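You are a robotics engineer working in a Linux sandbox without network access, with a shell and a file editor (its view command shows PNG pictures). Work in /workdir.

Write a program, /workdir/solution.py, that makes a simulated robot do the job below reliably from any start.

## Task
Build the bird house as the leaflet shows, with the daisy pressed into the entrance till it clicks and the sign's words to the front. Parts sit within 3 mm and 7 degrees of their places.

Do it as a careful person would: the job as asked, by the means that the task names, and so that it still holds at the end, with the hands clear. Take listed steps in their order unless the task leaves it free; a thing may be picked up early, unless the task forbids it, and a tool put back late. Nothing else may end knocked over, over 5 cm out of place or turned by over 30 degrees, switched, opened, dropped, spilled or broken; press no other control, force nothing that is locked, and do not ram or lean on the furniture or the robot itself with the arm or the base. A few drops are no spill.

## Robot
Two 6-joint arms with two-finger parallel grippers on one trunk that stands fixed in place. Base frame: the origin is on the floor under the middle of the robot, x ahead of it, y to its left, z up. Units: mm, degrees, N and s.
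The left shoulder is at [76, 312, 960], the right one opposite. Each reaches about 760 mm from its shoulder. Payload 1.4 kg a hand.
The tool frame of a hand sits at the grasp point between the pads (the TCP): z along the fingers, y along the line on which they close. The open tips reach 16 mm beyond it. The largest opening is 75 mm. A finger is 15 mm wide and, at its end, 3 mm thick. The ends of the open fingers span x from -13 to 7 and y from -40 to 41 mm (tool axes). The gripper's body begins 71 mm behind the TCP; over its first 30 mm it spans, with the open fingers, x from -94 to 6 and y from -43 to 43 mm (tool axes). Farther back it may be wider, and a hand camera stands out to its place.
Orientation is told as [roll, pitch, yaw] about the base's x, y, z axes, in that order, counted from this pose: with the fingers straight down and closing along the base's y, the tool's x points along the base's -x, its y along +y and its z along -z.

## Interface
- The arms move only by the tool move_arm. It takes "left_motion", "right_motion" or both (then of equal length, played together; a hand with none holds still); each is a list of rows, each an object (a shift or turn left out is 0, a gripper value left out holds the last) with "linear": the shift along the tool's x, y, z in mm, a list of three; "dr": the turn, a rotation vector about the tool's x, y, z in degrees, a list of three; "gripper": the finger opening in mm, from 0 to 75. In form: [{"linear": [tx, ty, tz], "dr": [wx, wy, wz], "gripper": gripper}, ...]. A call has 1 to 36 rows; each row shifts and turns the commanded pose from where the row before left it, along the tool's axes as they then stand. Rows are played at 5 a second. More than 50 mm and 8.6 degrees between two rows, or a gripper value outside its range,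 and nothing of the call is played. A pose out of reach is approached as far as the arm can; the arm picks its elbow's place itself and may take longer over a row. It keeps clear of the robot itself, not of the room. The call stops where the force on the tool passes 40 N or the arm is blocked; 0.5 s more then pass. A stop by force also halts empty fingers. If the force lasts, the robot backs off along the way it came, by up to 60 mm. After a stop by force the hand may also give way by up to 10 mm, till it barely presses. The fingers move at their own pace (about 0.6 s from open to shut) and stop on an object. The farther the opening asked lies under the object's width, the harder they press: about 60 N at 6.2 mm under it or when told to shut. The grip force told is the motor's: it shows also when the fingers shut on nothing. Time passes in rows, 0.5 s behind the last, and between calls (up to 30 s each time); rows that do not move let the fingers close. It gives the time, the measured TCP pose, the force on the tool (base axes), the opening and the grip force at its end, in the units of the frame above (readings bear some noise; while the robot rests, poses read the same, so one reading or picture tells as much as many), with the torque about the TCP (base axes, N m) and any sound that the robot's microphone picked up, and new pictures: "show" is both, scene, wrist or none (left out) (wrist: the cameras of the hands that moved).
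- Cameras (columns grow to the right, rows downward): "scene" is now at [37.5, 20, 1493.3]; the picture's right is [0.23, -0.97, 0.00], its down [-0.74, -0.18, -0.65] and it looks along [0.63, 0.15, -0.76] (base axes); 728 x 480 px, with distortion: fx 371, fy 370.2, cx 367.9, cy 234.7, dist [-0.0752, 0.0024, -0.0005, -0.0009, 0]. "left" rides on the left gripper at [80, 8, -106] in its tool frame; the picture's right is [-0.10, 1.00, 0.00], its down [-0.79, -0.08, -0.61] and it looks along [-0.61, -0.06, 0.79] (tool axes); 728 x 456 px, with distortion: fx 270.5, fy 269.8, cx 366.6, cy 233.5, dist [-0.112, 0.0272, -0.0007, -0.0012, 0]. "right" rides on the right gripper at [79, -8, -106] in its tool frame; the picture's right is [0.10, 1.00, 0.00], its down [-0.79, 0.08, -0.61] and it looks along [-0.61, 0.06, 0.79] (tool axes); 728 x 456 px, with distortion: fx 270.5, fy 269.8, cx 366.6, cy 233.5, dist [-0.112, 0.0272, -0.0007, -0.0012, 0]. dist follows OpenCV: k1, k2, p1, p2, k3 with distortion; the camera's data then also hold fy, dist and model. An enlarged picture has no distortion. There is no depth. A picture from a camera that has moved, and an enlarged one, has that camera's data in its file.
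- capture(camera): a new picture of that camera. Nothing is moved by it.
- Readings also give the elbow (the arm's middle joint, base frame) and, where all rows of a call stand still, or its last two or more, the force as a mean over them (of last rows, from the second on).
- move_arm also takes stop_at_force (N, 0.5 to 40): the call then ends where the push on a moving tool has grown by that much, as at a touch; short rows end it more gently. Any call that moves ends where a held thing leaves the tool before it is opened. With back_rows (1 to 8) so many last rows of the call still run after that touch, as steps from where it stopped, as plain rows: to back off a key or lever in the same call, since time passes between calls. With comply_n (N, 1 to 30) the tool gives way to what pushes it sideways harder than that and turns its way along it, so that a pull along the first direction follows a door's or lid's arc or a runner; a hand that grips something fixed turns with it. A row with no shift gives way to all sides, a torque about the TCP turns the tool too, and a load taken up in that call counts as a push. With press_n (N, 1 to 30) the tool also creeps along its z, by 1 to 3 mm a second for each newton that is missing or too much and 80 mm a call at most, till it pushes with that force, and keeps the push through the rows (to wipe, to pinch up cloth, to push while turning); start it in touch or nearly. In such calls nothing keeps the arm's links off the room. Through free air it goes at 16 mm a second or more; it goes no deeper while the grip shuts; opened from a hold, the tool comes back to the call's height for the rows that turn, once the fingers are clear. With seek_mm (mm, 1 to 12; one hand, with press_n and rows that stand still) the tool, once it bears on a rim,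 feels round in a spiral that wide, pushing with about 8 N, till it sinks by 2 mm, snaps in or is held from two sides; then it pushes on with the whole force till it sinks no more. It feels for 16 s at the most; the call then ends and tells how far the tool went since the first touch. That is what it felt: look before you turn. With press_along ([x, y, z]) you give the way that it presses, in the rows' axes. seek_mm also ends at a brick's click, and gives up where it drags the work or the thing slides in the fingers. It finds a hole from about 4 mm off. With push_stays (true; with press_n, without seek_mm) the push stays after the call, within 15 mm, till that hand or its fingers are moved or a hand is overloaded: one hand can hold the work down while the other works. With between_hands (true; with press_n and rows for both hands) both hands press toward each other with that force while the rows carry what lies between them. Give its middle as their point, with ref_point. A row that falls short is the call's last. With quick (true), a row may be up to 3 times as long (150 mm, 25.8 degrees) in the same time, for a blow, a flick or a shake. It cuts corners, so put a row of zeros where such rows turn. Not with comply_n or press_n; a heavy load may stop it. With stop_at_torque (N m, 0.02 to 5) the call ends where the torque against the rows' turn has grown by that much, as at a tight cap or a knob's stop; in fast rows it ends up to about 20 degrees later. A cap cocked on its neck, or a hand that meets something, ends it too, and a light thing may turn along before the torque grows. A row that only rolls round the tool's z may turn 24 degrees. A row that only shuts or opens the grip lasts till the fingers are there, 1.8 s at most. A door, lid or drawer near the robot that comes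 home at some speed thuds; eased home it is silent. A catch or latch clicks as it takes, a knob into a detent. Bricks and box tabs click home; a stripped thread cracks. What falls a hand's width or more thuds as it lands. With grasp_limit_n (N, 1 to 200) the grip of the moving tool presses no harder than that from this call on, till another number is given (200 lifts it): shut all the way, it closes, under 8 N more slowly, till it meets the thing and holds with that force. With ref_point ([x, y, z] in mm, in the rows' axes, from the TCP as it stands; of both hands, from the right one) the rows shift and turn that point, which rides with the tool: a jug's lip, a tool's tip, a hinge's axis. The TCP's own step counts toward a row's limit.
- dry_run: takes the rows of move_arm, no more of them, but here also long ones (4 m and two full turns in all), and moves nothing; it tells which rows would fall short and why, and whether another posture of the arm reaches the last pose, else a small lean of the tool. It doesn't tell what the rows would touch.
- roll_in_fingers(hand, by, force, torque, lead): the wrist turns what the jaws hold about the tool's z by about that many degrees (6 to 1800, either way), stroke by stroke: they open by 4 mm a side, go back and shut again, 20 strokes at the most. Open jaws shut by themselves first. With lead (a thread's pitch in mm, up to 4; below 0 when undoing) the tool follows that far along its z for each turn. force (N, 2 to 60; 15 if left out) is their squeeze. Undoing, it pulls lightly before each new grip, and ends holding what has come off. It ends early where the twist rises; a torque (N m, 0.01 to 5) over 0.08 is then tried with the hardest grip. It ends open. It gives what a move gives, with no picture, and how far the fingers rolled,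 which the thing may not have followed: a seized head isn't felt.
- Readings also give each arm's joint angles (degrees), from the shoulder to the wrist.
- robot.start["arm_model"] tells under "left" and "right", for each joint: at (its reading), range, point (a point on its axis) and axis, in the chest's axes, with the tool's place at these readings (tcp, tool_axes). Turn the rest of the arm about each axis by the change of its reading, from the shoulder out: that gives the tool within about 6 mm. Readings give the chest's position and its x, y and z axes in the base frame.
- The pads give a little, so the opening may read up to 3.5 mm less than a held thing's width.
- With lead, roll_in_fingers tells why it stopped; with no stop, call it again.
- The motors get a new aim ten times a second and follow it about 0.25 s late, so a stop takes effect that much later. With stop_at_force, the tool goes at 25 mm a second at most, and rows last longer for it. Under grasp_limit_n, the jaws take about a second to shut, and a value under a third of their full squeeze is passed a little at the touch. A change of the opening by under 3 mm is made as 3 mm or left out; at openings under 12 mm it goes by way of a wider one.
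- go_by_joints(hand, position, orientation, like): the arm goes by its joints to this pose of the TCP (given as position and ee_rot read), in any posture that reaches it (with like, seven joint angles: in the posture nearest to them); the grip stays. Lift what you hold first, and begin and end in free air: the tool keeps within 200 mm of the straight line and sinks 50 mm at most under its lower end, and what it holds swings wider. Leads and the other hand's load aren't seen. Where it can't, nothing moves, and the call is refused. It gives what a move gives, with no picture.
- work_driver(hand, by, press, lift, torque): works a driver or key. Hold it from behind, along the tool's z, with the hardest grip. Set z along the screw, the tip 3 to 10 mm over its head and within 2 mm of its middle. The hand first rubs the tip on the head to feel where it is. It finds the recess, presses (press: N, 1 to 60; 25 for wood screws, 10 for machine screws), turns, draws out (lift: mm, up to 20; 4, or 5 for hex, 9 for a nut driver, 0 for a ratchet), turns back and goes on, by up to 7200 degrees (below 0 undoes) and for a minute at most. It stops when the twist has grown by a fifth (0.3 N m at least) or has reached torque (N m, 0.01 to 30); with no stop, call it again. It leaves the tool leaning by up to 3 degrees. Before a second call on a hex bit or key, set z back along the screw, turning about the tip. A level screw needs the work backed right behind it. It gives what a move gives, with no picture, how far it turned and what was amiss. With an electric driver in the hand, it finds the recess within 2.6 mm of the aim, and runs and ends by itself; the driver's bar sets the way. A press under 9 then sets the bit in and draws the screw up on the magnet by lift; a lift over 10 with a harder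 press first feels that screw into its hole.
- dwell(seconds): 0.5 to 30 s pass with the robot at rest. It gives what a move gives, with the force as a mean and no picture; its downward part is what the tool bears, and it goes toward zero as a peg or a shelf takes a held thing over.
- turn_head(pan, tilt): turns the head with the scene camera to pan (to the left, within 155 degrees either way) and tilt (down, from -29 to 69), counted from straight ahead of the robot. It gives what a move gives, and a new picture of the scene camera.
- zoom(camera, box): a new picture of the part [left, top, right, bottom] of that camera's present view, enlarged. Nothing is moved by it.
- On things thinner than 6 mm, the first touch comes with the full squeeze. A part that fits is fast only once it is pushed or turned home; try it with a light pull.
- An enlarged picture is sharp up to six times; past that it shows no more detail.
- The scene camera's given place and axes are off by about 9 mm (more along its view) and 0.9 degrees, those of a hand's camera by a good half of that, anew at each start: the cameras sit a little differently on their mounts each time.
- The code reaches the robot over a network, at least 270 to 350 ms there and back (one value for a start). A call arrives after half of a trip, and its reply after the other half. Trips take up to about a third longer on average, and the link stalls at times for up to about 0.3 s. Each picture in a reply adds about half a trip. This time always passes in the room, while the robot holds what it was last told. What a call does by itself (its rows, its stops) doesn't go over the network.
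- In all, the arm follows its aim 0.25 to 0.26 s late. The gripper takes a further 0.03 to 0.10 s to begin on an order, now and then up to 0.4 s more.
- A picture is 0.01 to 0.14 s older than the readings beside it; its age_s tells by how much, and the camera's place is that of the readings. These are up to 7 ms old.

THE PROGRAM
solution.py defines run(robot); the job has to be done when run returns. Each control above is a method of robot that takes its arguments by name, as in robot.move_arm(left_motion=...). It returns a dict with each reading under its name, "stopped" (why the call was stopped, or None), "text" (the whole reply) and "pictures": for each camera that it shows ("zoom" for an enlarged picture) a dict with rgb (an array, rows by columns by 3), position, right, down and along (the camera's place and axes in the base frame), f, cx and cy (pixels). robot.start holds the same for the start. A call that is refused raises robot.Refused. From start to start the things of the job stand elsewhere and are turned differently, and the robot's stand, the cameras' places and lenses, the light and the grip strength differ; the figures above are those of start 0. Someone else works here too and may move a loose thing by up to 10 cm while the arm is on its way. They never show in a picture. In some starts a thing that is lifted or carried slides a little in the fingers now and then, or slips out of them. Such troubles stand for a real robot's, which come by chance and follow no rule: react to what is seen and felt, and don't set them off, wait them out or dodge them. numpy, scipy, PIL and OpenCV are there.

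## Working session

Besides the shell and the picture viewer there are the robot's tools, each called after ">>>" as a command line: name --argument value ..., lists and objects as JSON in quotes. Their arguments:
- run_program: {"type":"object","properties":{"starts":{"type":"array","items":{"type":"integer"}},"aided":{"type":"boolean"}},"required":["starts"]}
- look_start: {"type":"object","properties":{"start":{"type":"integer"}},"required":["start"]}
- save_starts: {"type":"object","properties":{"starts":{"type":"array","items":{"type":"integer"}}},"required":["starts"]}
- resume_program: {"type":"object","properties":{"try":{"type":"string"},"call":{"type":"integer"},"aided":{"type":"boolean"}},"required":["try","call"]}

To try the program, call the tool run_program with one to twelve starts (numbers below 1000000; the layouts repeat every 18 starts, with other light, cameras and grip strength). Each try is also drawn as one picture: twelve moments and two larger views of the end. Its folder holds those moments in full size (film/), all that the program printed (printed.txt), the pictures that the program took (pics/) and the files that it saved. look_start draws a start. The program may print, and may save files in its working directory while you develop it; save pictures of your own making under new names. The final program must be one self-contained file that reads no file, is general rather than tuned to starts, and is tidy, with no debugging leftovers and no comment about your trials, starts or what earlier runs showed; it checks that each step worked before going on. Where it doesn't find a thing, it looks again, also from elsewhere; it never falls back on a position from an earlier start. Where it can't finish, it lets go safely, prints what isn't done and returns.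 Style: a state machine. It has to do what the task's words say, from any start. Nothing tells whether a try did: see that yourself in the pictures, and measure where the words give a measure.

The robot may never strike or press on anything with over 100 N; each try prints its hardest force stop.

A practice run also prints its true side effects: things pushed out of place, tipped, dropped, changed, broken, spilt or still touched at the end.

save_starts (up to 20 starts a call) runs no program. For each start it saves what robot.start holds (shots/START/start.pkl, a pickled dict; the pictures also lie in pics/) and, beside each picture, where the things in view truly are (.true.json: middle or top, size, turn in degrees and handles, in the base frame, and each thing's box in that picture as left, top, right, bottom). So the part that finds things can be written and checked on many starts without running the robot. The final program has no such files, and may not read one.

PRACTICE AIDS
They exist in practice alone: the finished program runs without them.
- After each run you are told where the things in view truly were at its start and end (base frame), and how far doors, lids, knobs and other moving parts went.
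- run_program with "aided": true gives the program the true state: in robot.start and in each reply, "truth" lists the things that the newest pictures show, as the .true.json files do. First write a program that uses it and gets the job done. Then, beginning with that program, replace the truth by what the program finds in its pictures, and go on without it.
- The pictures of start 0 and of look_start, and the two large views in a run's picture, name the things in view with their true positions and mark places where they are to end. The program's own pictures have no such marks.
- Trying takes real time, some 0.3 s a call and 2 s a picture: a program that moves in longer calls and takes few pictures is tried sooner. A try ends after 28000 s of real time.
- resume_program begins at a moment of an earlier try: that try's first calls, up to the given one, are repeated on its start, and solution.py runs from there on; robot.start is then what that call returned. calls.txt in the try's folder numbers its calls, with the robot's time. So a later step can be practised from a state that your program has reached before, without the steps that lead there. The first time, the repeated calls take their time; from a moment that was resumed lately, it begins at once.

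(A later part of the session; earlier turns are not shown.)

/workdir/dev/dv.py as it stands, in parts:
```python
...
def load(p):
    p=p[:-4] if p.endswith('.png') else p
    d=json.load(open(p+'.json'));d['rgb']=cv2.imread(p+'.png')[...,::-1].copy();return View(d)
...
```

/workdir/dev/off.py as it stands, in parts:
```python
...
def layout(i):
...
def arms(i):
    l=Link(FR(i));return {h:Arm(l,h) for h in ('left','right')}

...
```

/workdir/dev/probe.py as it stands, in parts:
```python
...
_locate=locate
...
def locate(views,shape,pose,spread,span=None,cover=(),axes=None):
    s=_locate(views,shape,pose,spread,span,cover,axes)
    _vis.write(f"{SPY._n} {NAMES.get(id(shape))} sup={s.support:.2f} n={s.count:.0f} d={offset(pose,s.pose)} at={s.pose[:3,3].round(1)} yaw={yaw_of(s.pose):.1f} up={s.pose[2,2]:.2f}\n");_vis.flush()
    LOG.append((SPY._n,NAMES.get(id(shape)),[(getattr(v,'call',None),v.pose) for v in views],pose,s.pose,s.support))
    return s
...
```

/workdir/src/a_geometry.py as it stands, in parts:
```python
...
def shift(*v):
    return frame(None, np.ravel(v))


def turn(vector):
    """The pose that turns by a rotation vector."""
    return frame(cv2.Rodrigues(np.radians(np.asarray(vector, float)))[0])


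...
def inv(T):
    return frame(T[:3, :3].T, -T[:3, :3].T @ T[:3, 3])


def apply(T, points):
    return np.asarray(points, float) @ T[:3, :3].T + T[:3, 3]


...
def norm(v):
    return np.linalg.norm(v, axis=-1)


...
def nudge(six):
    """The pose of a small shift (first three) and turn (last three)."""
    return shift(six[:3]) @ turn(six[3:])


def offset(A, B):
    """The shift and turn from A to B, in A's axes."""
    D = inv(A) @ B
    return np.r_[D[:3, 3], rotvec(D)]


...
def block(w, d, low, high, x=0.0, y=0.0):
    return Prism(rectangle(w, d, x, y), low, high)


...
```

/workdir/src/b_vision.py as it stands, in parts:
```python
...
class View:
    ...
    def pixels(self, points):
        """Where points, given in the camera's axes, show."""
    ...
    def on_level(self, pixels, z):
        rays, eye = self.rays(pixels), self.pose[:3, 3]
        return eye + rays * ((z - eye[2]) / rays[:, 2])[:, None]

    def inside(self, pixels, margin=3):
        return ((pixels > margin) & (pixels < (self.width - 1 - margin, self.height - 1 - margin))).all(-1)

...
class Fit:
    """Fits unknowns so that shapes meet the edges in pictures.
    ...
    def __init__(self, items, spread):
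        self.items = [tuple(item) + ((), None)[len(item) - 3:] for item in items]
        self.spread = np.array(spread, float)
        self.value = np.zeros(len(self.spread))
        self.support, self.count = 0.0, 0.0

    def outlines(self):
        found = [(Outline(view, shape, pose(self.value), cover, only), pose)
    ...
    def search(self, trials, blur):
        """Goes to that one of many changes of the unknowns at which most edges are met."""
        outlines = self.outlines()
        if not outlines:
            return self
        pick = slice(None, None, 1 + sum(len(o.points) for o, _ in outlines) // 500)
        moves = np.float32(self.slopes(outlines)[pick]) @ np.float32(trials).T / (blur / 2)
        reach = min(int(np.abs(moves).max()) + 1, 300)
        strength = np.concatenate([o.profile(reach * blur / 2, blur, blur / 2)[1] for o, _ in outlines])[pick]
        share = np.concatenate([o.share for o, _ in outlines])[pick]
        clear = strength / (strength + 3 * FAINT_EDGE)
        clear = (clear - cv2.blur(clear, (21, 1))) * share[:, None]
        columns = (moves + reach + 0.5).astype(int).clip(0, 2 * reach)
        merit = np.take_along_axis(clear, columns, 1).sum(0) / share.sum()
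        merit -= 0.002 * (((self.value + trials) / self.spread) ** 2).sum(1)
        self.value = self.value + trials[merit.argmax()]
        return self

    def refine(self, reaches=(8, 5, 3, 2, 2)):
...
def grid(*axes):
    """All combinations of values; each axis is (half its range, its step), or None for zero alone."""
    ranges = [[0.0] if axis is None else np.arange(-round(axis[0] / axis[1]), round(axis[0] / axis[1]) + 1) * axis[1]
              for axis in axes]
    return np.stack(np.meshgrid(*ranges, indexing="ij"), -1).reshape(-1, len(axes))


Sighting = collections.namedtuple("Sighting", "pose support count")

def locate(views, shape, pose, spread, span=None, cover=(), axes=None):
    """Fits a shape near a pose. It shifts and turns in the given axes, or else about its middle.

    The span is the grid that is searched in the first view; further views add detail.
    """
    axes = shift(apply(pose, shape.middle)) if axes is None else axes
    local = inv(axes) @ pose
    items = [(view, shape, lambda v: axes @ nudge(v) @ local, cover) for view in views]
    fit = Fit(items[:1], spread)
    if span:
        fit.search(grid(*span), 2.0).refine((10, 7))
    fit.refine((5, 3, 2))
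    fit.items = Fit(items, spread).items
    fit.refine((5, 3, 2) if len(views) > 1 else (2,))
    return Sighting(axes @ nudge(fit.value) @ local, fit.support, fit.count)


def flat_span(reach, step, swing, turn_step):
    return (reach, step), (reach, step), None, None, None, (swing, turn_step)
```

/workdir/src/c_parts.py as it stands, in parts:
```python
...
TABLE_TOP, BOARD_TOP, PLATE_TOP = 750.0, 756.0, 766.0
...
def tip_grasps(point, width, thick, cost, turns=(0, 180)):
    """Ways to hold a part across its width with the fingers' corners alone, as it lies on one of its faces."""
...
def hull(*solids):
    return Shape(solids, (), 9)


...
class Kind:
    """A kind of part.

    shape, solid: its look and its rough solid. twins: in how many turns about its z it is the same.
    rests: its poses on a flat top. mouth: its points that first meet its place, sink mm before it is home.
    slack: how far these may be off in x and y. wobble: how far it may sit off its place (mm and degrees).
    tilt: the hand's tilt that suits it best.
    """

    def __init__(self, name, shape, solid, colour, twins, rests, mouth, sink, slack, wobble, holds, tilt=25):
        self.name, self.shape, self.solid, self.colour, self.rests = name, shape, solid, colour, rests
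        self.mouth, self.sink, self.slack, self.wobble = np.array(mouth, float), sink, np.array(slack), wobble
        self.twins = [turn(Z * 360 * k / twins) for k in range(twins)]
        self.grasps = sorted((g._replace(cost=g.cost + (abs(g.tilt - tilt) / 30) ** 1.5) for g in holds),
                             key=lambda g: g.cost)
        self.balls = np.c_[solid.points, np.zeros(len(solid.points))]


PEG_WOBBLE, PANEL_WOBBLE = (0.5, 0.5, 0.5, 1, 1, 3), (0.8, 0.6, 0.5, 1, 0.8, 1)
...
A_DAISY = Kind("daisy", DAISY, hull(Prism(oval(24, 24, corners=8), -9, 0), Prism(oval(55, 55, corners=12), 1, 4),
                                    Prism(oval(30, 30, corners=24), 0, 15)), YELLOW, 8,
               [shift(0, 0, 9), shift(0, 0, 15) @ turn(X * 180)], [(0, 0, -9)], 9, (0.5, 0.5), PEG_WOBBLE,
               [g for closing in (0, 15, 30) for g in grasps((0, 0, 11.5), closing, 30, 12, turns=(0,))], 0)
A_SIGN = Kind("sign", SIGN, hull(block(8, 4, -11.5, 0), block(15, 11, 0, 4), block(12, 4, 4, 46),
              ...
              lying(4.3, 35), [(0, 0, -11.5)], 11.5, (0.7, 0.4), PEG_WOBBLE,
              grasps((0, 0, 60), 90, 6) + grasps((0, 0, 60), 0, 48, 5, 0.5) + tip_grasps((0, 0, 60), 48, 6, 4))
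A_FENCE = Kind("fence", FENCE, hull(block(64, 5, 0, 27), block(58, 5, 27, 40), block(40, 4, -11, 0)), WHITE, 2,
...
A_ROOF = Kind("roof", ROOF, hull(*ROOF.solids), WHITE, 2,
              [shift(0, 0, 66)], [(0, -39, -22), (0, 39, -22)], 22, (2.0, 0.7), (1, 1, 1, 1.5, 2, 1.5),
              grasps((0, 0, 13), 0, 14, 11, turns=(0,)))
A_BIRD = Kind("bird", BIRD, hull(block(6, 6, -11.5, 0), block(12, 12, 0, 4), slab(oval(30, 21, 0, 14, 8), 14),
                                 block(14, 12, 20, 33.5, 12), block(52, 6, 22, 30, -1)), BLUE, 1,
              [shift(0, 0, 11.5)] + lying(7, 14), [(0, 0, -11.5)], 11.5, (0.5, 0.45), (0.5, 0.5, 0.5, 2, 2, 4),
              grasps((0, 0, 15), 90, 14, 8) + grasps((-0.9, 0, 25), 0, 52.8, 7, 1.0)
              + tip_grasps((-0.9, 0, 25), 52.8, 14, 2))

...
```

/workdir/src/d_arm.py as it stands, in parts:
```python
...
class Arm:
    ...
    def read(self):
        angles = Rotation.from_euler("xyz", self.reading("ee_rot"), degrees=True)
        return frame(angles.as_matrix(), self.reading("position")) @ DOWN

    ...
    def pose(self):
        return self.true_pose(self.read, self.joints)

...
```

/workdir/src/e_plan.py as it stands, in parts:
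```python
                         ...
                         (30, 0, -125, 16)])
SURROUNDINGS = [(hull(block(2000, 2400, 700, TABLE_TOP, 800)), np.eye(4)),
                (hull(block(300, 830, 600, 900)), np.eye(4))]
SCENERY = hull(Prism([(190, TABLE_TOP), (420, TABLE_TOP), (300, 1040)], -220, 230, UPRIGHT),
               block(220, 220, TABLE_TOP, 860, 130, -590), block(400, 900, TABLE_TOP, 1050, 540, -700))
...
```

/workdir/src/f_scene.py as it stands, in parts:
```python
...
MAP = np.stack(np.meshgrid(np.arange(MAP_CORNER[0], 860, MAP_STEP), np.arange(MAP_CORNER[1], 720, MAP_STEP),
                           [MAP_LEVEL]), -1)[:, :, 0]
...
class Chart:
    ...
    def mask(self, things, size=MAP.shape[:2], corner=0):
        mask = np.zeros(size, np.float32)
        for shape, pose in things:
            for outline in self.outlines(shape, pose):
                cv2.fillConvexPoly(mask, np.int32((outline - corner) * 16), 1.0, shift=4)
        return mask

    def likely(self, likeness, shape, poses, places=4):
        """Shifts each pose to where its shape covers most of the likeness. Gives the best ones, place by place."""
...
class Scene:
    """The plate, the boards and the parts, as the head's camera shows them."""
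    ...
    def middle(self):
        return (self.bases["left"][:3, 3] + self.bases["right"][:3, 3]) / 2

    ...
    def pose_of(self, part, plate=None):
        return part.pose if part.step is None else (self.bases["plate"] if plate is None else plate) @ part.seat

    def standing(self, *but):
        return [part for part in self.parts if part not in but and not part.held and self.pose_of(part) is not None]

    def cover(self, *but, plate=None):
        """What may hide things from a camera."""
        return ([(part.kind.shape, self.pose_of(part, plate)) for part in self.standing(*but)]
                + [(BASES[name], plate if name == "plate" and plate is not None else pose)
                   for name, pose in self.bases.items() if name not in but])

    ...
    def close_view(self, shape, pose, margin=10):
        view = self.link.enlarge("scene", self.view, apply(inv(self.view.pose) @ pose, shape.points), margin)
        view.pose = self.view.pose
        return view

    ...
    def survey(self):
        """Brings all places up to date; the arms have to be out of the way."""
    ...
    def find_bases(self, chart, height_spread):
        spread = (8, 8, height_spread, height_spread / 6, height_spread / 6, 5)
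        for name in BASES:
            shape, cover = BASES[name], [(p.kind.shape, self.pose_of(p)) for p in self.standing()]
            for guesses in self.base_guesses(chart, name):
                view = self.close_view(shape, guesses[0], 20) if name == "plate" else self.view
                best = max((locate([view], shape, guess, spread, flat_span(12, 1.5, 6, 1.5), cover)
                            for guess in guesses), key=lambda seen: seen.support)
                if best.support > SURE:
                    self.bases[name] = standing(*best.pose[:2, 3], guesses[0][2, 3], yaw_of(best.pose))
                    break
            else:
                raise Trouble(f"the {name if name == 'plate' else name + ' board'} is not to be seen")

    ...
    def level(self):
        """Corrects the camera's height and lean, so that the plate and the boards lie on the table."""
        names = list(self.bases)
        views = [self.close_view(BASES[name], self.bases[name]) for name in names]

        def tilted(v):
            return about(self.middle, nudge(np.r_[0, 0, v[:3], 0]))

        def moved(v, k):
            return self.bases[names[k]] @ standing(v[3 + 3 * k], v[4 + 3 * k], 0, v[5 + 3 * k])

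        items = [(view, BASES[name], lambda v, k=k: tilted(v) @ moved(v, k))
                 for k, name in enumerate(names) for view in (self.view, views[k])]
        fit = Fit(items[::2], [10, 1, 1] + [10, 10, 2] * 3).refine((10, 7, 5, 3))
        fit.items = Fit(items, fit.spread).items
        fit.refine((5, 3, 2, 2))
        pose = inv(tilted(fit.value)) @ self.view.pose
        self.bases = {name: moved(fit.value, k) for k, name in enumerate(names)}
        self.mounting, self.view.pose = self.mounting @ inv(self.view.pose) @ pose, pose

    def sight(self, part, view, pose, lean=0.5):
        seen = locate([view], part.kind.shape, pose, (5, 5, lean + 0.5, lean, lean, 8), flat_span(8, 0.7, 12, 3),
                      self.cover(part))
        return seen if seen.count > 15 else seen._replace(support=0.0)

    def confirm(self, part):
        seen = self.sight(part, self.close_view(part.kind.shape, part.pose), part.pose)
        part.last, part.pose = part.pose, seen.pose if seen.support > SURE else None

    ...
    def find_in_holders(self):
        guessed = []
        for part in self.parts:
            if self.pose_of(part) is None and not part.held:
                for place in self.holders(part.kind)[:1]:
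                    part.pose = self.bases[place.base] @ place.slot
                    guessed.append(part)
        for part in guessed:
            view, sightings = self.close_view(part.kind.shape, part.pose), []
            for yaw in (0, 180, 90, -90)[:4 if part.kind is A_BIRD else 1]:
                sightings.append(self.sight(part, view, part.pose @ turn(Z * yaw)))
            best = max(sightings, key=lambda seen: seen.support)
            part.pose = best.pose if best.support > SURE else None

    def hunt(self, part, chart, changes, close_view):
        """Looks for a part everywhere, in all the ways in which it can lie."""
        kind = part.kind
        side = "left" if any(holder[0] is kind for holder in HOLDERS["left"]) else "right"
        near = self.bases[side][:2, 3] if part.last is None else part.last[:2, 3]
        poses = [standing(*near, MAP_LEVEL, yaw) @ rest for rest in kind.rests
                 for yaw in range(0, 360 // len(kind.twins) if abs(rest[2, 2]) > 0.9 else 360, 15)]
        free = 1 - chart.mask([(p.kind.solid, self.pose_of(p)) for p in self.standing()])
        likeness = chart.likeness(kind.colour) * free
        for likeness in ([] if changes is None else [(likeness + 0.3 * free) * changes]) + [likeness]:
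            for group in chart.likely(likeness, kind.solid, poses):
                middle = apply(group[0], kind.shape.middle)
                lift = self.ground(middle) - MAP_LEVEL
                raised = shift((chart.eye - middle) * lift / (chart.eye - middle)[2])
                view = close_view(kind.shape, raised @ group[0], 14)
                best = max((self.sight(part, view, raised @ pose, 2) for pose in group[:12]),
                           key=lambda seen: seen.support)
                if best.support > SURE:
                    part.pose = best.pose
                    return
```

>>> run_program --starts '[1,2,6,7,8,13]'

```text
start 1: the program ran to its end; ended at 30 s after 28 calls; force stops 0; side effects: none; picture: runs/010_start1/film.png
truly, at the start (base frame, mm): lawn plate middle [385.0, 25.0, 758.0], turned -6.0 degrees; corner post middle [282.0, 452.0, 812.0], turned -88.0 degrees; corner post middle [284.0, 382.0, 812.0], turned -88.0 degrees; corner post middle [287.0, 312.0, 812.0], turned -88.0 degrees; corner post middle [290.0, 242.0, 812.0], turned -88.0 degrees; side wall middle [373.0, 415.0, 806.0], turned -88.0 degrees; side wall middle [378.0, 286.0, 806.0], turned -88.0 degrees; plain gable middle [483.0, 420.0, 833.0], turned -88.0 degrees; entrance gable middle [488.0, 290.0, 833.0], turned -88.0 degrees; pitched roof middle [490.0, -195.0, 802.0], turned -89.0 degrees; picket fence middle [299.0, -159.0, 782.0], turned -89.0 degrees; picket fence middle [302.0, -259.0, 782.0], turned -89.0 degrees; garden sign middle [384.0, -337.0, 800.0], turned -89.0 degrees; wooden bird middle [458.0, -357.0, 763.0], turned 107.0 degrees; daisy ring middle [386.0, -142.0, 768.0], turned -2.0 degrees; roof board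 middle [411.0, -241.0, 759.0], turned -89.0 degrees
truly, at the end (base frame, mm): lawn plate middle [385.0, 25.0, 758.0], turned -6.0 degrees; corner post middle [282.0, 452.0, 812.0], turned -88.0 degrees; corner post middle [284.0, 382.0, 812.0], turned -88.0 degrees; corner post middle [287.0, 312.0, 812.0], turned -88.0 degrees; corner post middle [290.0, 242.0, 812.0], turned -88.0 degrees; side wall middle [373.0, 415.0, 806.0], turned -88.0 degrees; side wall middle [378.0, 286.0, 806.0], turned -88.0 degrees; plain gable middle [483.0, 420.0, 833.0], turned -88.0 degrees; entrance gable middle [488.0, 290.0, 833.0], turned -88.0 degrees; pitched roof middle [490.0, -195.0, 802.0], turned -89.0 degrees; picket fence middle [299.0, -159.0, 782.0], turned -89.0 degrees; picket fence middle [302.0, -259.0, 782.0], turned -89.0 degrees; garden sign middle [384.0, -337.0, 800.0], turned -89.0 degrees; wooden bird middle [458.0, -357.0, 763.0], turned 107.0 degrees; daisy ring middle [386.0, -142.0, 768.0], turned -2.0 degrees; art brush middle [240.0, -540.0, 755.0], turned -90.0 degrees
cpu 9.152678642
bases {'plate': ([382.4, 29.1], -6.7), 'left': ([396.0, 356.6], -88.0), 'right': ([406.8, -236.6], -89.1)}
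   post None (array([289.3, 247.4, 812.4]), -87.4, 0.3)
   post None (array([287.2, 317.8, 812. ]), -89.8, 0.3)
   post None (array([285. , 388.1, 811.7]), -89.0, 0.3)
   post None (array([282.5, 458.1, 811.8]), -89.0, 0.2)
   side wall None (array([378.2, 290.5, 806.1]), -88.2, 0.1)
   side wall None (array([373.8, 421.1, 806. ]), -88.2, 0.0)
   plain gable None (array([483.9, 424.5, 833.1]), -88.3, 0.2)
   entrance gable None (array([488.5, 294.5, 832.6]), -88.3, 0.1)
   daisy None None
   sign None (array([ 378.2, -332.8,  800. ]), -88.5, 0.1)
   fence None (array([ 295.3, -154.1,  782.4]), -88.9, 0.4)
   fence None (array([ 296.9, -254.2,  782.4]), -89.0, 0.4)
   roof None (array([ 487.1, -191.4,  801. ]), 90.7, 0.8)
   bird None None
cpu 9.859062331 calls 28 t 8.5

start 2: the program ran to its end; ended at 26 s after 25 calls; force stops 0; side effects: none; picture: runs/010_start2/film.png
truly, at the start (base frame, mm): lawn plate middle [557.0, 98.0, 758.0], turned 179.0 degrees; corner post middle [420.0, 497.0, 812.0], turned -90.0 degrees; corner post middle [420.0, 427.0, 812.0], turned -90.0 degrees; corner post middle [421.0, 357.0, 812.0], turned -90.0 degrees; corner post middle [421.0, 287.0, 812.0], turned -90.0 degrees; side wall middle [510.0, 457.0, 806.0], turned -90.0 degrees; side wall middle [511.0, 327.0, 806.0], turned -90.0 degrees; plain gable middle [620.0, 458.0, 833.0], turned -90.0 degrees; entrance gable middle [621.0, 328.0, 833.0], turned -90.0 degrees; pitched roof middle [615.0, -149.0, 802.0], turned -92.0 degrees; picket fence middle [427.0, -103.0, 782.0], turned -92.0 degrees; picket fence middle [423.0, -203.0, 782.0], turned -92.0 degrees; garden sign middle [501.0, -285.0, 800.0], turned -92.0 degrees; wooden bird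 middle [674.0, -299.0, 778.0], turned -23.0 degrees; daisy ring middle [494.0, -148.0, 768.0], turned 70.0 degrees; art brush middle [390.0, -490.0, 755.0], turned -90.0 degrees
truly, at the end (base frame, mm): lawn plate middle [557.0, 98.0, 758.0], turned 179.0 degrees; corner post middle [420.0, 497.0, 812.0], turned -90.0 degrees; corner post middle [420.0, 427.0, 812.0], turned -90.0 degrees; corner post middle [421.0, 357.0, 812.0], turned -90.0 degrees; corner post middle [421.0, 287.0, 812.0], turned -90.0 degrees; side wall middle [510.0, 457.0, 806.0], turned -90.0 degrees; side wall middle [511.0, 327.0, 806.0], turned -90.0 degrees; plain gable middle [620.0, 458.0, 833.0], turned -90.0 degrees; entrance gable middle [621.0, 328.0, 833.0], turned -90.0 degrees; pitched roof middle [615.0, -149.0, 802.0], turned -92.0 degrees; picket fence middle [427.0, -103.0, 782.0], turned -92.0 degrees; picket fence middle [423.0, -203.0, 782.0], turned -92.0 degrees; garden sign middle [501.0, -285.0, 800.0], turned -92.0 degrees; wooden bird middle [674.0, -299.0, 778.0], turned -23.0 degrees; daisy ring middle [494.0, -148.0, 768.0], turned 70.0 degrees; art brush middle [390.0, -490.0, 755.0], turned -90.0 degrees
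cpu 7.520488716999999
bases {'plate': ([559.2, 84.0], 177.9), 'left': ([536.9, 379.1], -90.3), 'right': ([532.9, -205.4], -92.6)}
   post None (array([426.5, 274.8, 811.7]), -89.6, 0.3)
   post None (array([426.7, 345.1, 811.8]), -89.0, 0.2)
   post None (array([427. , 414.8, 812.1]), -90.3, 0.1)
   post None (array([427.7, 485.5, 811.8]), -90.3, 0.1)
   side wall None (array([516.8, 314.4, 806.1]), -90.1, 0.1)
   side wall None (array([517.6, 444.8, 806. ]), -90.2, 0.1)
   plain gable None (array([627.7, 443.8, 833.1]), -90.3, 0.1)
   entrance gable None (array([626.8, 313.5, 833.1]), -90.4, 0.2)
   daisy None None
   sign None (array([ 499.3, -299.8,  799.9]), -92.3, 0.5)
   fence None (array([ 427. , -115.9,  782.7]), -92.6, 0.4)
   fence None (array([ 422.6, -216.1,  782.5]), -92.6, 0.4)
   roof None (array([ 615.9, -164.6,  801.6]), 87.3, 0.8)
   bird None (array([ 678.9, -318.1,  771.3]), -24.0, 2.1)
cpu 8.156575037 calls 25 t 7.1

start 6: the program ran to its end; ended at 49 s after 43 calls; force stops 0; side effects: none; picture: runs/010_start6/film.png
truly, at the start (base frame, mm): lawn plate middle [396.0, -26.0, 758.0], turned 15.0 degrees; corner post middle [233.0, 387.0, 812.0], turned -86.0 degrees; corner post middle [238.0, 317.0, 812.0], turned -86.0 degrees; corner post middle [243.0, 247.0, 812.0], turned -86.0 degrees; corner post middle [248.0, 177.0, 812.0], turned -86.0 degrees; side wall middle [326.0, 353.0, 806.0], turned -86.0 degrees; side wall middle [335.0, 223.0, 806.0], turned -86.0 degrees; plain gable middle [436.0, 361.0, 833.0], turned -86.0 degrees; entrance gable middle [445.0, 231.0, 833.0], turned -86.0 degrees; pitched roof middle [442.0, -221.0, 799.0], turned -4.0 degrees; picket fence middle [235.0, -210.0, 782.0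], turned -90.0 degrees; picket fence middle [235.0, -310.0, 782.0], turned -90.0 degrees; garden sign middle [315.0, -390.0, 800.0], turned -90.0 degrees; wooden bird middle [430.0, -394.0, 779.0], turned -90.0 degrees; daisy ring middle [199.0, -391.0, 768.0], turned 156.0 degrees; roof board middle [345.0, -295.0, 759.0], turned -90.0 degrees
truly, at the end (base frame, mm): lawn plate middle [396.0, -26.0, 758.0], turned 15.0 degrees; corner post middle [233.0, 387.0, 812.0], turned -86.0 degrees; corner post middle [238.0, 317.0, 812.0], turned -86.0 degrees; corner post middle [243.0, 247.0, 812.0], turned -86.0 degrees; corner post middle [248.0, 177.0, 812.0], turned -86.0 degrees; side wall middle [326.0, 353.0, 806.0], turned -86.0 degrees; side wall middle [335.0, 223.0, 806.0], turned -86.0 degrees; plain gable middle [436.0, 361.0, 833.0], turned -86.0 degrees; entrance gable middle [445.0, 231.0, 833.0], turned -86.0 degrees; pitched roof middle [442.0, -221.0, 799.0], turned -4.0 degrees; picket fence middle [235.0, -210.0, 782.0], turned -90.0 degrees; picket fence middle [235.0, -310.0, 782.0], turned -90.0 degrees; garden sign middle [315.0, -390.0, 800.0], turned -90.0 degrees; wooden bird middle [430.0, -394.0, 779.0], turned -90.0 degrees; daisy ring middle [199.0, -391.0, 768.0], turned 156.0 degrees; art brush middle [190.0, -590.0, 755.0], turned -90.0 degrees
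cpu 20.866994586
bases {'plate': ([396.4, -16.4], 15.1), 'left': ([349.7, 298.9], -85.8), 'right': ([335.5, -285.4], -89.8)}
   post None (array([247.9, 185.9, 811.6]), -85.4, 0.4)
   post None (array([242.8, 255.8, 811.8]), -86.2, 0.3)
   post None (array([237.7, 325.9, 811.8]), -86.5, 0.3)
   post None (array([232.5, 396.2, 811.6]), -86.5, 0.3)
   side wall None (array([334.7, 232.3, 806.2]), -85.7, 0.1)
   side wall None (array([325.1, 362.4, 806.1]), -85.7, 0.2)
   plain gable None (array([434.9, 370.2, 833.1]), -85.8, 0.2)
   entrance gable None (array([444.2, 240.2, 833.1]), -85.8, 0.3)
   daisy None None
   sign None None
   fence None None
   fence None None
   roof None None
   bird None None
cpu 21.65024952 calls 43 t 7.4

start 7: the program ran to its end; ended at 27 s after 28 calls; force stops 0; side effects: none; picture: runs/010_start7/film.png
truly, at the start (base frame, mm): lawn plate middle [478.0, -51.0, 758.0], turned -11.0 degrees; corner post middle [381.0, 350.0, 812.0], turned -89.0 degrees; corner post middle [382.0, 280.0, 812.0], turned -89.0 degrees; corner post middle [383.0, 210.0, 812.0], turned -89.0 degrees; corner post middle [384.0, 140.0, 812.0], turned -89.0 degrees; side wall middle [472.0, 311.0, 806.0], turned -89.0 degrees; side wall middle [473.0, 181.0, 806.0], turned -89.0 degrees; plain gable middle [582.0, 312.0, 833.0], turned -89.0 degrees; entrance gable middle [583.0, 182.0, 833.0], turned -89.0 degrees; pitched roof middle [575.0, -300.0, 802.0], turned -90.0 degrees; picket fence middle [385.0, -260.0, 782.0], turned -90.0 degrees; picket fence middle [385.0, -360.0, 782.0], turned -90.0 degrees; garden sign middle [465.0, -440.0, 800.0], turned -90.0 degrees; wooden bird middle [650.0, -454.0, 772.0], turned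 34.0 degrees; daisy ring middle [350.0, -466.0, 768.0], turned -155.0 degrees; roof board middle [495.0, -345.0, 759.0], turned -90.0 degrees
truly, at the end (base frame, mm): lawn plate middle [478.0, -51.0, 758.0], turned -11.0 degrees; corner post middle [381.0, 350.0, 812.0], turned -89.0 degrees; corner post middle [382.0, 280.0, 812.0], turned -89.0 degrees; corner post middle [383.0, 210.0, 812.0], turned -89.0 degrees; corner post middle [384.0, 140.0, 812.0], turned -89.0 degrees; side wall middle [472.0, 311.0, 806.0], turned -89.0 degrees; side wall middle [473.0, 181.0, 806.0], turned -89.0 degrees; plain gable middle [582.0, 312.0, 833.0], turned -89.0 degrees; entrance gable middle [583.0, 182.0, 833.0], turned -89.0 degrees; pitched roof middle [575.0, -300.0, 802.0], turned -90.0 degrees; picket fence middle [385.0, -260.0, 782.0], turned -90.0 degrees; picket fence middle [385.0, -360.0, 782.0], turned -90.0 degrees; garden sign middle [465.0, -440.0, 800.0], turned -90.0 degrees; wooden bird middle [650.0, -454.0, 772.0], turned 34.0 degrees; daisy ring middle [350.0, -466.0, 768.0], turned -155.0 degrees; art brush middle [340.0, -640.0, 755.0], turned -90.0 degrees
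cpu 9.382437561
bases {'plate': ([476.3, -39.7], -11.4), 'left': ([490.3, 257.7], -89.1), 'right': ([493.0, -332.9], -90.0)}
   post None (array([381.4, 150.7, 811.9]), -88.5, 0.2)
   post None (array([380.8, 221.1, 811.5]), -88.7, 0.3)
   post None (array([379.7, 291.1, 811.8]), -88.6, 0.3)
   post None (array([378.8, 360.9, 811.9]), -90.8, 0.2)
   side wall None (array([471.2, 192.2, 805.9]), -89.4, 0.1)
   side wall None (array([469.4, 322.4, 806. ]), -89.2, 0.0)
   plain gable None (array([579.4, 323.9, 833.1]), -89.4, 0.2)
   entrance gable None (array([581.6, 193.8, 832.5]), -89.3, 0.1)
   daisy None None
   sign None (array([ 462.9, -428.9,  800. ]), -89.2, 0.1)
   fence None (array([ 383. , -249.4,  782.2]), -89.8, 0.5)
   fence None (array([ 383. , -349.2,  782.2]), -89.8, 0.3)
   roof None (array([ 574.6, -289.8,  800.3]), 89.8, 0.7)
   bird None None
cpu 10.067025283 calls 28 t 7.8

start 8: the program ran to its end; ended at 29 s after 28 calls; force stops 0; side effects: none; picture: runs/010_start8/film.png
truly, at the start (base frame, mm): lawn plate middle [533.0, 44.0, 758.0], turned 106.0 degrees; corner post middle [436.0, 457.0, 812.0], turned -86.0 degrees; corner post middle [440.0, 387.0, 812.0], turned -86.0 degrees; corner post middle [445.0, 317.0, 812.0], turned -86.0 degrees; corner post middle [449.0, 247.0, 812.0], turned -86.0 degrees; side wall middle [528.0, 423.0, 806.0], turned -86.0 degrees; side wall middle [536.0, 293.0, 806.0], turned -86.0 degrees; plain gable middle [638.0, 429.0, 833.0], turned -86.0 degrees; entrance gable middle [646.0, 300.0, 833.0], turned -86.0 degrees; pitched roof middle [625.0, -200.0, 802.0], turned -90.0 degrees; picket fence middle [435.0, -160.0, 782.0], turned -90.0 degrees; picket fence middle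 [435.0, -260.0, 782.0], turned -90.0 degrees; garden sign middle [515.0, -340.0, 800.0], turned -90.0 degrees; wooden bird middle [702.0, -363.0, 772.0], turned -160.0 degrees; daisy ring middle [505.0, -170.0, 768.0], turned -90.0 degrees; art brush middle [390.0, -540.0, 755.0], turned -90.0 degrees
truly, at the end (base frame, mm): lawn plate middle [533.0, 44.0, 758.0], turned 106.0 degrees; corner post middle [436.0, 457.0, 812.0], turned -86.0 degrees; corner post middle [440.0, 387.0, 812.0], turned -86.0 degrees; corner post middle [445.0, 317.0, 812.0], turned -86.0 degrees; corner post middle [449.0, 247.0, 812.0], turned -86.0 degrees; side wall middle [528.0, 423.0, 806.0], turned -86.0 degrees; side wall middle [536.0, 293.0, 806.0], turned -86.0 degrees; plain gable middle [638.0, 429.0, 833.0], turned -86.0 degrees; entrance gable middle [646.0, 300.0, 833.0], turned -86.0 degrees; pitched roof middle [625.0, -200.0, 802.0], turned -90.0 degrees; picket fence middle [435.0, -160.0, 782.0], turned -90.0 degrees; picket fence middle [435.0, -260.0, 782.0], turned -90.0 degrees; garden sign middle [515.0, -340.0, 800.0], turned -90.0 degrees; wooden bird middle [702.0, -363.0, 772.0], turned -160.0 degrees; daisy ring middle [505.0, -170.0, 768.0], turned -90.0 degrees; art brush middle [390.0, -540.0, 755.0], turned -90.0 degrees
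cpu 9.378843366000002
bases {'plate': ([544.3, 56.7], 106.2), 'left': ([561.7, 372.3], -85.9), 'right': ([558.2, -231.9], -89.6)}
   post None (array([459.9, 259.8, 811.6]), -85.5, 0.3)
   post None (array([454.9, 329.9, 811.7]), -85.6, 0.3)
   post None (array([449.7, 399.8, 812. ]), -85.4, 0.2)
   post None (array([445.3, 469.7, 811.8]), -86.7, 0.1)
   side wall None (array([546.7, 305.8, 806.1]), -85.9, 0.2)
   side wall None (array([537.9, 436. , 806. ]), -86.0, 0.1)
   plain gable None (array([647.3, 443.3, 833.2]), -86.1, 0.2)
   entrance gable None (array([656.7, 313.6, 832.8]), -86.1, 0.2)
   daisy None None
   sign None (array([ 529.1, -327.8,  800. ]), -89.0, 0.1)
   fence None (array([ 448.1, -148.5,  782.2]), -89.5, 0.3)
   fence None (array([ 448.7, -248.6,  782.2]), -89.5, 0.3)
   roof None (array([ 639.6, -187.3,  800.7]), 90.2, 0.7)
   bird None None
cpu 9.969116437 calls 28 t 7.1

start 13: the program ran to its end; ended at 28 s after 28 calls; force stops 0; side effects: none; picture: runs/010_start13/film.png
truly, at the start (base frame, mm): lawn plate middle [456.0, -74.0, 758.0], turned -168.0 degrees; corner post middle [279.0, 340.0, 812.0], turned -91.0 degrees; corner post middle [278.0, 270.0, 812.0], turned -91.0 degrees; corner post middle [277.0, 200.0, 812.0], turned -91.0 degrees; corner post middle [276.0, 130.0, 812.0], turned -91.0 degrees; side wall middle [368.0, 299.0, 806.0], turned -91.0 degrees; side wall middle [366.0, 169.0, 806.0], turned -91.0 degrees; plain gable middle [478.0, 297.0, 833.0], turned -91.0 degrees; entrance gable middle [476.0, 167.0, 833.0], turned -91.0 degrees; pitched roof middle [465.0, -292.0, 802.0], turned -91.0 degrees; picket fence middle [276.0, -250.0, 782.0], turned -91.0 degrees; picket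 fence middle [275.0, -350.0, 782.0], turned -91.0 degrees; garden sign middle [354.0, -431.0, 800.0], turned -91.0 degrees; wooden bird middle [572.0, -418.0, 757.0], turned 91.0 degrees; daisy ring middle [351.0, -286.0, 768.0], turned -29.0 degrees; roof board middle [385.0, -336.0, 759.0], turned -91.0 degrees
truly, at the end (base frame, mm): lawn plate middle [456.0, -74.0, 758.0], turned -168.0 degrees; corner post middle [279.0, 340.0, 812.0], turned -91.0 degrees; corner post middle [278.0, 270.0, 812.0], turned -91.0 degrees; corner post middle [277.0, 200.0, 812.0], turned -91.0 degrees; corner post middle [276.0, 130.0, 812.0], turned -91.0 degrees; side wall middle [368.0, 299.0, 806.0], turned -91.0 degrees; side wall middle [366.0, 169.0, 806.0], turned -91.0 degrees; plain gable middle [478.0, 297.0, 833.0], turned -91.0 degrees; entrance gable middle [476.0, 167.0, 833.0], turned -91.0 degrees; pitched roof middle [465.0, -292.0, 802.0], turned -91.0 degrees; picket fence middle [276.0, -250.0, 782.0], turned -91.0 degrees; picket fence middle [275.0, -350.0, 782.0], turned -91.0 degrees; garden sign middle [354.0, -431.0, 800.0], turned -91.0 degrees; wooden bird middle [572.0, -418.0, 757.0], turned 91.0 degrees; daisy ring middle [351.0, -286.0, 768.0], turned -29.0 degrees; art brush middle [240.0, -640.0, 755.0], turned -90.0 degrees
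cpu 9.60236117
bases {'plate': ([448.0, -72.2], -167.7), 'left': ([377.4, 235.0], -90.4), 'right': ([378.4, -333.9], -90.2)}
   post None (array([266.7, 130.8, 811.6]), -90.1, 0.4)
   post None (array([266.8, 200.4, 812.2]), -90.6, 0.1)
   post None (array([267.8, 271.2, 811.6]), -91.1, 0.4)
   post None (array([268.3, 341.3, 811.6]), -91.5, 0.3)
   side wall None (array([356.8, 169.9, 806. ]), -90.4, 0.1)
   side wall None (array([357.9, 300.3, 806. ]), -90.4, 0.1)
   plain gable None (array([467.8, 299.1, 833.2]), -90.5, 0.2)
   entrance gable None (array([466.8, 169. , 832.8]), -90.5, 0.3)
   daisy None None
   sign None (array([ 347.8, -429.8,  800.1]), -89.4, 0.1)
   fence None (array([ 268.5, -249.7,  782.2]), -90.1, 0.4)
   fence None (array([ 268.2, -349.8,  782.1]), -90.1, 0.2)
   roof None (array([ 460. , -290.9,  800.2]), 89.6, 0.7)
   bird None None
cpu 10.262995736 calls 28 t 7.3
```

```bash
cd /workdir; cut -c1-130 runs/010_start7/vision.txt | awk '!s[$1 $2]++ || NR<0' ; head -5 runs/010_start6/vision.txt | cut -c1-150
```

```text
4 plate sup=0.65 n=318 d=[ 8.9   3.06 12.04 -0.66  0.09  0.66] at=[476.4 -39.9 778. ] yaw=168.7 up=1.00
4 left sup=0.76 n=497 d=[ 5.53 -9.42 13.87  0.61  0.68  0.78] at=[491.6 258.5 769.9] yaw=-89.2 up=1.00
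4 right sup=0.81 n=371 d=[-4.71 -5.16  5.81  0.42  0.06  0.12] at=[ 495.8 -334.3  761.8] yaw=-89.9 up=1.00
8 post sup=0.81 n=305 d=[ 0.14 -0.41 -0.65  0.14  0.2   0.57] at=[381.5 150.8 767.4] yaw=-88.5 up=1.00
9 post sup=0.90 n=337 d=[-0.29  0.09 -1.    0.18  0.23  0.38] at=[380.9 221.3 767. ] yaw=-88.7 up=1.00
10 post sup=0.86 n=324 d=[-0.29  0.05 -0.72  0.14  0.22  0.48] at=[379.8 291.3 767.3] yaw=-88.6 up=1.00
11 post sup=0.68 n=280 d=[-0.03  0.29 -0.59  0.14  0.1  -1.72] at=[378.9 361.  767.4] yaw=-90.8 up=1.00
12 side wall sup=0.86 n=133 d=[ 0.15 -0.03 -0.09  0.03  0.12 -0.28] at=[471.3 192.3 755.9] yaw=-89.4 up=1.00
13 side wall sup=0.90 n=137 d=[ 0.05  0.23 -0.03  0.01  0.01 -0.08] at=[469.5 322.4 756. ] yaw=-89.2 up=1.00
14 plain gable sup=0.88 n=178 d=[ 0.32 -0.1   0.05 -0.23 -0.07 -0.29] at=[579.1 323.8 756.1] yaw=-89.4 up=1.00
15 entrance gable sup=0.85 n=265 d=[ 0.31  0.19 -0.49 -0.11  0.07 -0.25] at=[581.5 193.9 755.5] yaw=-89.3 up=1.00
16 sign sup=0.82 n=194 d=[ 0.91 -0.04 -0.25  0.08  0.11  0.77] at=[ 462.9 -428.8  767.8] yaw=-89.2 up=1.00
17 fence sup=0.80 n=373 d=[ 1.44  0.17 -0.3   0.47  0.13  0.2 ] at=[ 383.2 -249.3  767.7] yaw=-89.8 up=1.00
18 fence sup=0.80 n=354 d=[ 1.32  0.1  -0.34  0.32  0.08  0.24] at=[ 383.1 -349.2  767.7] yaw=-89.8 up=1.00
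19 bird sup=0.10 n=22 d=[-4.41 -2.97 -0.19  0.    0.02 -9.87] at=[ 575.  -428.5  767.8] yaw=-99.9 up=1.00
20 daisy sup=0.18 n=60 d=[ 4.47 -2.92  0.68  0.2   0.53  0.63] at=[ 369.8 -456.5  765.7] yaw=15.6 up=1.00
21 daisy sup=0.11 n=34 d=[ 2.47 -0.08  0.43  0.39  0.51  1.93] at=[605.1 271.4 765.4] yaw=16.9 up=1.00
22 daisy sup=0.15 n=42 d=[-1.5   0.81 -0.29  0.04  0.76  7.07] at=[606.9 141.9 764.7] yaw=22.1 up=1.00
23 daisy sup=0.10 n=34 d=[ 1.87 -1.98  0.21  0.13 -0.03 -2.45] at=[ 363.7 -397.1  770.8] yaw=2.5 up=-1.00
24 roof sup=0.83 n=357 d=[-0.36  2.88 -1.62  0.71 -0.01 -0.24] at=[ 574.8 -289.8  820.4] yaw=89.8 up=1.00
25 bird sup=0.24 n=59 d=[-7.07 -0.32 -2.22  0.39  1.61 -0.67] at=[368.9 702.5 757.3] yaw=148.4 up=0.01
26 bird sup=0.14 n=39 d=[ 3.37  0.65  1.52 -0.75 -3.32  0.16] at=[420.1 707.1 757.6] yaw=56.7 up=0.01
27 bird sup=0.27 n=68 d=[ 1.91 -2.   -0.72 -0.01 -0.05 -1.84] at=[ 650.7 -440.4  760.8] yaw=178.2 up=1.00
28 bird sup=0.19 n=49 d=[-2.65 -2.74  1.19  0.25 -0.41  0.65] at=[403.4 670.3 762.7] yaw=-164.4 up=1.00
4 plate sup=0.97 n=549 d=[-3.45 -0.58  5.17  0.62 -0.28 -2.88] at=[396.2 -16.5 771.2] yaw=15.1 up=1.00
4 plate sup=0.68 n=384 d=[ 3.4   0.61  4.99 -0.68  0.31 -2.87] at=[396.3 -16.5 771. ] yaw=-164.9 up=1.00
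4 left sup=0.76 n=500 d=[ 3.62 -4.32  7.62  0.68  0.74  1.15] at=[349.9 299.2 763.6] yaw=-85.8 up=1.00
4 right sup=0.71 n=323 d=[ -1.77 -11.93  -1.86  -0.02  -0.01   0.11] at=[ 336.1 -286.2  754.1] yaw=-89.9 up=1.00
8 post sup=0.75 n=287 d=[-0.08  0.39 -0.89  0.21  0.32  0.38] at=[248.1 186.2 767.1] yaw=-85.4 up=1.00
```

```bash
cd /workdir; cat > dev/fake.py <<'E'
exec(open('/workdir/dev/off.py').read())
class FakeLink:
    """Replays scene pictures of a start from all runs that took them with parked arms."""
    def __init__(s,i,runs=('009','010')):
        s.src=[];s.full=None;s.n=0
        for r in runs:
            for p in sorted(glob.glob(f'/workdir/runs/{r}_start{i}/pics/*.png'))[3:]:
                if 'scene' in p: s.full=p
                elif 'zoom' in p: s.src.append(load(p))
        s.src.append(load(s.full));s.src.sort(key=lambda v:v.focal[0])
    def call(s,*a,**k):
        d=json.load(open(s.full[:-4]+'.json'));d['rgb']=cv2.imread(s.full)[...,::-1].copy();return {'pictures':{'scene':d}}
    def enlarge(s,camera,lens,points,margin):
        s.n+=1
        px=lens.pixels(np.asarray(points));size=np.array([lens.width,lens.height])
        low,high=(px.min(0)-margin).clip(0,size),(px.max(0)+margin).clip(0,size)
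        k=1/max(((high-low)/size).max(),1/6);mid=(low+high)/2
        v=load(s.full);c=cv2.undistortPoints(((mid-v.centre)/v.focal).reshape(1,1,2),np.eye(3),v.dist)[0,0]
        v.focal=v.focal*k;v.centre=size/2-c*v.focal;v.dist=np.zeros(5)
        g=np.stack(np.meshgrid(np.arange(size[0]),np.arange(size[1])),-1);rays=np.concatenate([(g-v.centre)/v.focal,np.ones(g.shape[:2]+(1,))],-1)*100
        out=np.zeros_like(v.rgb)
        for src in s.src:
            p=src.pixels(rays).astype(np.float32);m=src.inside(p,1)
            if m.any(): out[m]=cv2.remap(src.rgb,p,None,cv2.INTER_CUBIC)[m]
        v.rgb=out;return v
def compare(sc,i):
    P,BL,BR,parts=layout(i);M=P@inv(sc.bases['plate']);out=[]
    for n,B in (('left',BL),('right',BR)): out.append(f"{n}:{norm((M@sc.bases[n])[:3,3]-B[:3,3]):.0f}")
    for p in sc.parts:
        if p.pose is None: out.append(p.kind.name+':NONE');continue
        c=[(norm(apply(M@p.pose,p.kind.shape.middle)-apply(q,p.kind.shape.middle)),min(norm(offset(M@p.pose@t,q)[3:]) for t in p.kind.twins)) for k,q in parts if k is p.kind]
        if c and (min(c)[0]>4 or min(c)[1]>4): out.append(f'{p.kind.name}:{min(c)[0]:.0f}mm/{min(c)[1]:.0f}deg')
    return ' '.join(out)
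E
python - <<'E'
s=open('/workdir/src/b_vision.py').read()
s=s.replace("""        self.value = self.value + trials[merit.argmax()]
""","""        self.value, self.merit = self.value + trials[merit.argmax()], merit.max()
""").replace("self.support, self.count = 0.0, 0.0\n\n    def outlines","self.support, self.count, self.merit = 0.0, 0.0, -1.0\n\n    def outlines")
i=s.index('def locate(');j=s.index('def flat_span')
s=s[:i]+'''def locate(views, shape, guesses, spread, span=None, cover=(), axes=None):
    """Fits a shape near a guessed pose, or near the best of several.

    It shifts and turns in the given axes, or else about its middle. The span is the grid that is searched in the
    first view; further views add detail.
    """
    def begin(guess):
        pivot = shift(apply(guess, shape.middle)) if axes is None else axes
        local = inv(pivot) @ guess
        fit = Fit([(views[0], shape, lambda v: pivot @ nudge(v) @ local, cover)], spread)
        return fit.search(trials, 2.0) if span else fit

    def finish(fit):
        fit.refine((10, 7, 5, 3, 2) if span else (5, 3, 2))
        fit.items = [(view, *fit.items[0][1:]) for view in views]
        fit.refine((5, 3, 2, 2) if len(views) > 1 else (2,))
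        return Sighting(fit.items[0][2](fit.value), fit.support * (fit.count > 12), fit.count)

    trials = grid(*span) if span else None
    fits = sorted(map(begin, np.reshape(guesses, (-1, 4, 4))), key=lambda fit: -fit.merit)
    return max(map(finish, fits[:4]), key=lambda seen: seen.support)


'''+s[j:]
open('/workdir/src/b_vision.py','w').write(s)

s=open('/workdir/src/c_parts.py').read()
s=s.replace("""    shape, solid: its look and its rough solid. twins""","""    shape, solid: its look and its rough solid; patch: the part of it that has the colour. twins""")
s=s.replace("mouth, sink, slack, wobble, holds, tilt=25):","mouth, sink, slack, wobble, holds, tilt=25,\n                 patch=None):")
s=s.replace("        self.balls = np.c_[solid.points, np.zeros(len(solid.points))]\n","        self.balls = np.c_[solid.points, np.zeros(len(solid.points))]\n        self.patch = solid if patch is None else hull(*shape.solids[patch])\n")
s=s.replace("closing, 30, 12, turns=(0,))], 0)","closing, 30, 12, turns=(0,))], 0,\n               slice(1, 2))")
s=s.replace("+ tip_grasps((0, 0, 60), 48, 6, 4))","+ tip_grasps((0, 0, 60), 48, 6, 4),\n              patch=slice(3, 4))")
s=s.replace("52.8, 14, 2))","52.8, 14, 2), patch=slice(2, 6))")
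open('/workdir/src/c_parts.py','w').write(s)

s=open('/workdir/src/f_scene.py').read()
s=s.replace("""                best = max((locate([view], shape, guess, spread, flat_span(12, 1.5, 6, 1.5), cover)
                            for guess in guesses), key=lambda seen: seen.support)
""","""                best = locate([view], shape, guesses, spread, flat_span(12, 1.5, 6, 1.5), cover)
""")
s=s.replace("""BASES[name], [(p.kind.shape, self.pose_of(p)) for p in self.standing()]""","""BASES[name], [(p.kind.shape, self.pose_of(p)) for p in self.standing()] + [STAND]""")
s=s.replace("lambda v, k=k: tilted(v) @ moved(v, k))\n","lambda v, k=k: tilted(v) @ moved(v, k), [STAND])\n")
i=s.index("    def sight(");j=s.index("    def confirm")
s=s[:i]+'''    def sight(self, part, view, guesses, lean=0.5):
        return locate([view], part.kind.shape, guesses, (5, 5, lean + 0.5, lean, lean, 8), flat_span(7, 1, 9, 3),
                      self.cover(part))

'''+s[j:]
s=s.replace("""            view, sightings = self.close_view(part.kind.shape, part.pose), []
            for yaw in (0, 180, 90, -90)[:4 if part.kind is A_BIRD else 1]:
                sightings.append(self.sight(part, view, part.pose @ turn(Z * yaw)))
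            best = max(sightings, key=lambda seen: seen.support)
""","""            guesses = [part.pose @ turn(Z * yaw) for yaw in part.kind.turns]
            best = self.sight(part, self.close_view(part.kind.shape, part.pose), guesses)
""").replace("part.kind.turns","((0, 90, 180, 270) if part.kind is A_BIRD else (0,))")
s=s.replace("""        free = 1 - chart.mask([(p.kind.solid, self.pose_of(p)) for p in self.standing()])
""","""        free = 1 - chart.mask([(p.kind.solid, self.pose_of(p)) for p in self.standing()])
        free *= np.abs(MAP[..., 1] - self.middle[1]) < 580
""")
s=s.replace("chart.likely(likeness, kind.solid, poses)","chart.likely(likeness, kind.patch, poses)")
s=s.replace("""                best = max((self.sight(part, view, raised @ pose, 2) for pose in group[:12]),
                           key=lambda seen: seen.support)
""","""                best = self.sight(part, view, raised @ np.array(group[:48]), 2)
""")
open('/workdir/src/f_scene.py','w').write(s)
s=open('/workdir/src/e_plan.py').read()
s=s.replace('''SURROUNDINGS = [(hull(block(2000, 2400, 700, TABLE_TOP, 800)), np.eye(4)),
                (hull(block(300, 830, 600, 900)), np.eye(4))]
''','''TABLE = hull(block(2000, 2400, 700, TABLE_TOP, 800)), np.eye(4)
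STAND = hull(block(340, 830, 600, 900)), np.eye(4)
SURROUNDINGS = [TABLE, STAND]
''')
open('/workdir/src/e_plan.py','w').write(s)
s=open('/workdir/dev/probe.py').read()
s=s.replace("    s=_locate(views,shape,pose,spread,span,cover,axes)\n","    s=_locate(views,shape,pose,spread,span,cover,axes);pose=min(np.reshape(pose,(-1,4,4)),key=lambda p:norm(offset(p,s.pose)))\n")
open('/workdir/dev/probe.py','w').write(s)
E
cat > dev/t1.py <<'E'
exec(open('/workdir/dev/fake.py').read())
_l=locate
def locate(views,shape,*a,**k):
    s=_l(views,shape,*a,**k);S.append((shape,s.support));return s
for i in map(int,sys.argv[1:]):
    S=[];l=FakeLink(i);sc=Scene(l);t=time.time();sc.survey()
    col=sc.view.rgb[:,300:420].mean((1,2));row=380+np.argmax(-np.diff(cv2.GaussianBlur(col,(1,5),1).ravel())[380:440])
    print(i,round(time.time()-t),l.n,compare(sc,i),'edge',sc.view.on_level([(360,row+.5)],897)[0].round(),[(k.name[:3],round(float(s),2)) for sh,s in S for k in (A_DAISY,A_BIRD,A_ROOF) if k.shape is sh],flush=True)
E
export OMP_NUM_THREADS=1; (python dev/t1.py 0 1 2 3 13 > /tmp/a0 2>&1 &  python dev/t1.py 4 5 6 7 8 > /tmp/a1 2>&1; wait); cat /tmp/a0 /tmp/a1
```

```text
0 10 22 left:1 right:2 daisy:4mm/1deg bird:NONE edge [172.  11. 897.] [('bir', 0.51), ('dai', 0.72), ('roo', 0.82), ('bir', 0.52), ('bir', 0.31), ('bir', 0.3), ('bir', 0.24)]
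1 25 21 left:1 right:1 bird:NONE edge [158.  13. 897.] [('bir', 0.22), ('dai', 0.76), ('roo', 0.8), ('bir', 0.59), ('bir', 0.29), ('bir', 0.33)]
2 18 19 left:2 right:2 bird:5mm/2deg edge [165.  11. 897.] [('bir', 0.39), ('dai', 0.8), ('roo', 0.85), ('bir', 0.71)]
Traceback (most recent call last):
  File "/workdir/dev/t1.py", line 6, in <module>
    S=[];l=FakeLink(i);sc=Scene(l);t=time.time();sc.survey()
                                                 ~~~~~~~~~^^
  File "/workdir/src/f_scene.py", line 133, in survey
    self.find_bases(Chart(self.view), 8.0 if first else 0.3)
    ~~~~~~~~~~~~~~~^^^^^^^^^^^^^^^^^^^^^^^^^^^^^^^^^^^^^^^^^
  File "/workdir/src/f_scene.py", line 159, in find_bases
    raise Trouble(f"the {name if name == 'plate' else name + ' board'} is not to be seen")
Trouble: the plate is not to be seen
4 20 38 left:2 right:3 post:NONE post:NONE post:NONE daisy:6mm/1deg fence:NONE bird:NONE edge [168.  11. 897.] [('bir', 0.26), ('dai', 0.65), ('roo', 0.8), ('bir', 0.47), ('bir', 0.28), ('bir', 0.18), ('bir', 0.22)]
5 9 22 left:2 right:2 bird:NONE edge [202.  12. 897.] [('bir', 0.46), ('dai', 0.68), ('roo', 0.81), ('bir', 0.5), ('bir', 0.31), ('bir', 0.2), ('bir', 0.18)]
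6 31 22 left:1 right:6 roof:7mm/2deg bird:NONE edge [156.  13. 897.] [('bir', 0.46), ('dai', 0.64), ('roo', 0.62), ('bir', 0.52), ('bir', 0.32), ('bir', 0.28), ('bir', 0.18)]
7 22 22 left:2 right:2 bird:NONE edge [164.  13. 897.] [('bir', 0.22), ('dai', 0.81), ('roo', 0.83), ('bir', 0.51), ('bir', 0.27), ('bir', 0.19), ('bir', 0.26)]
8 23 21 left:1 right:1 bird:NONE edge [175.  10. 897.] [('bir', 0.25), ('dai', 0.81), ('roo', 0.84), ('bir', 0.49), ('bir', 0.26), ('bir', 0.16)]
```

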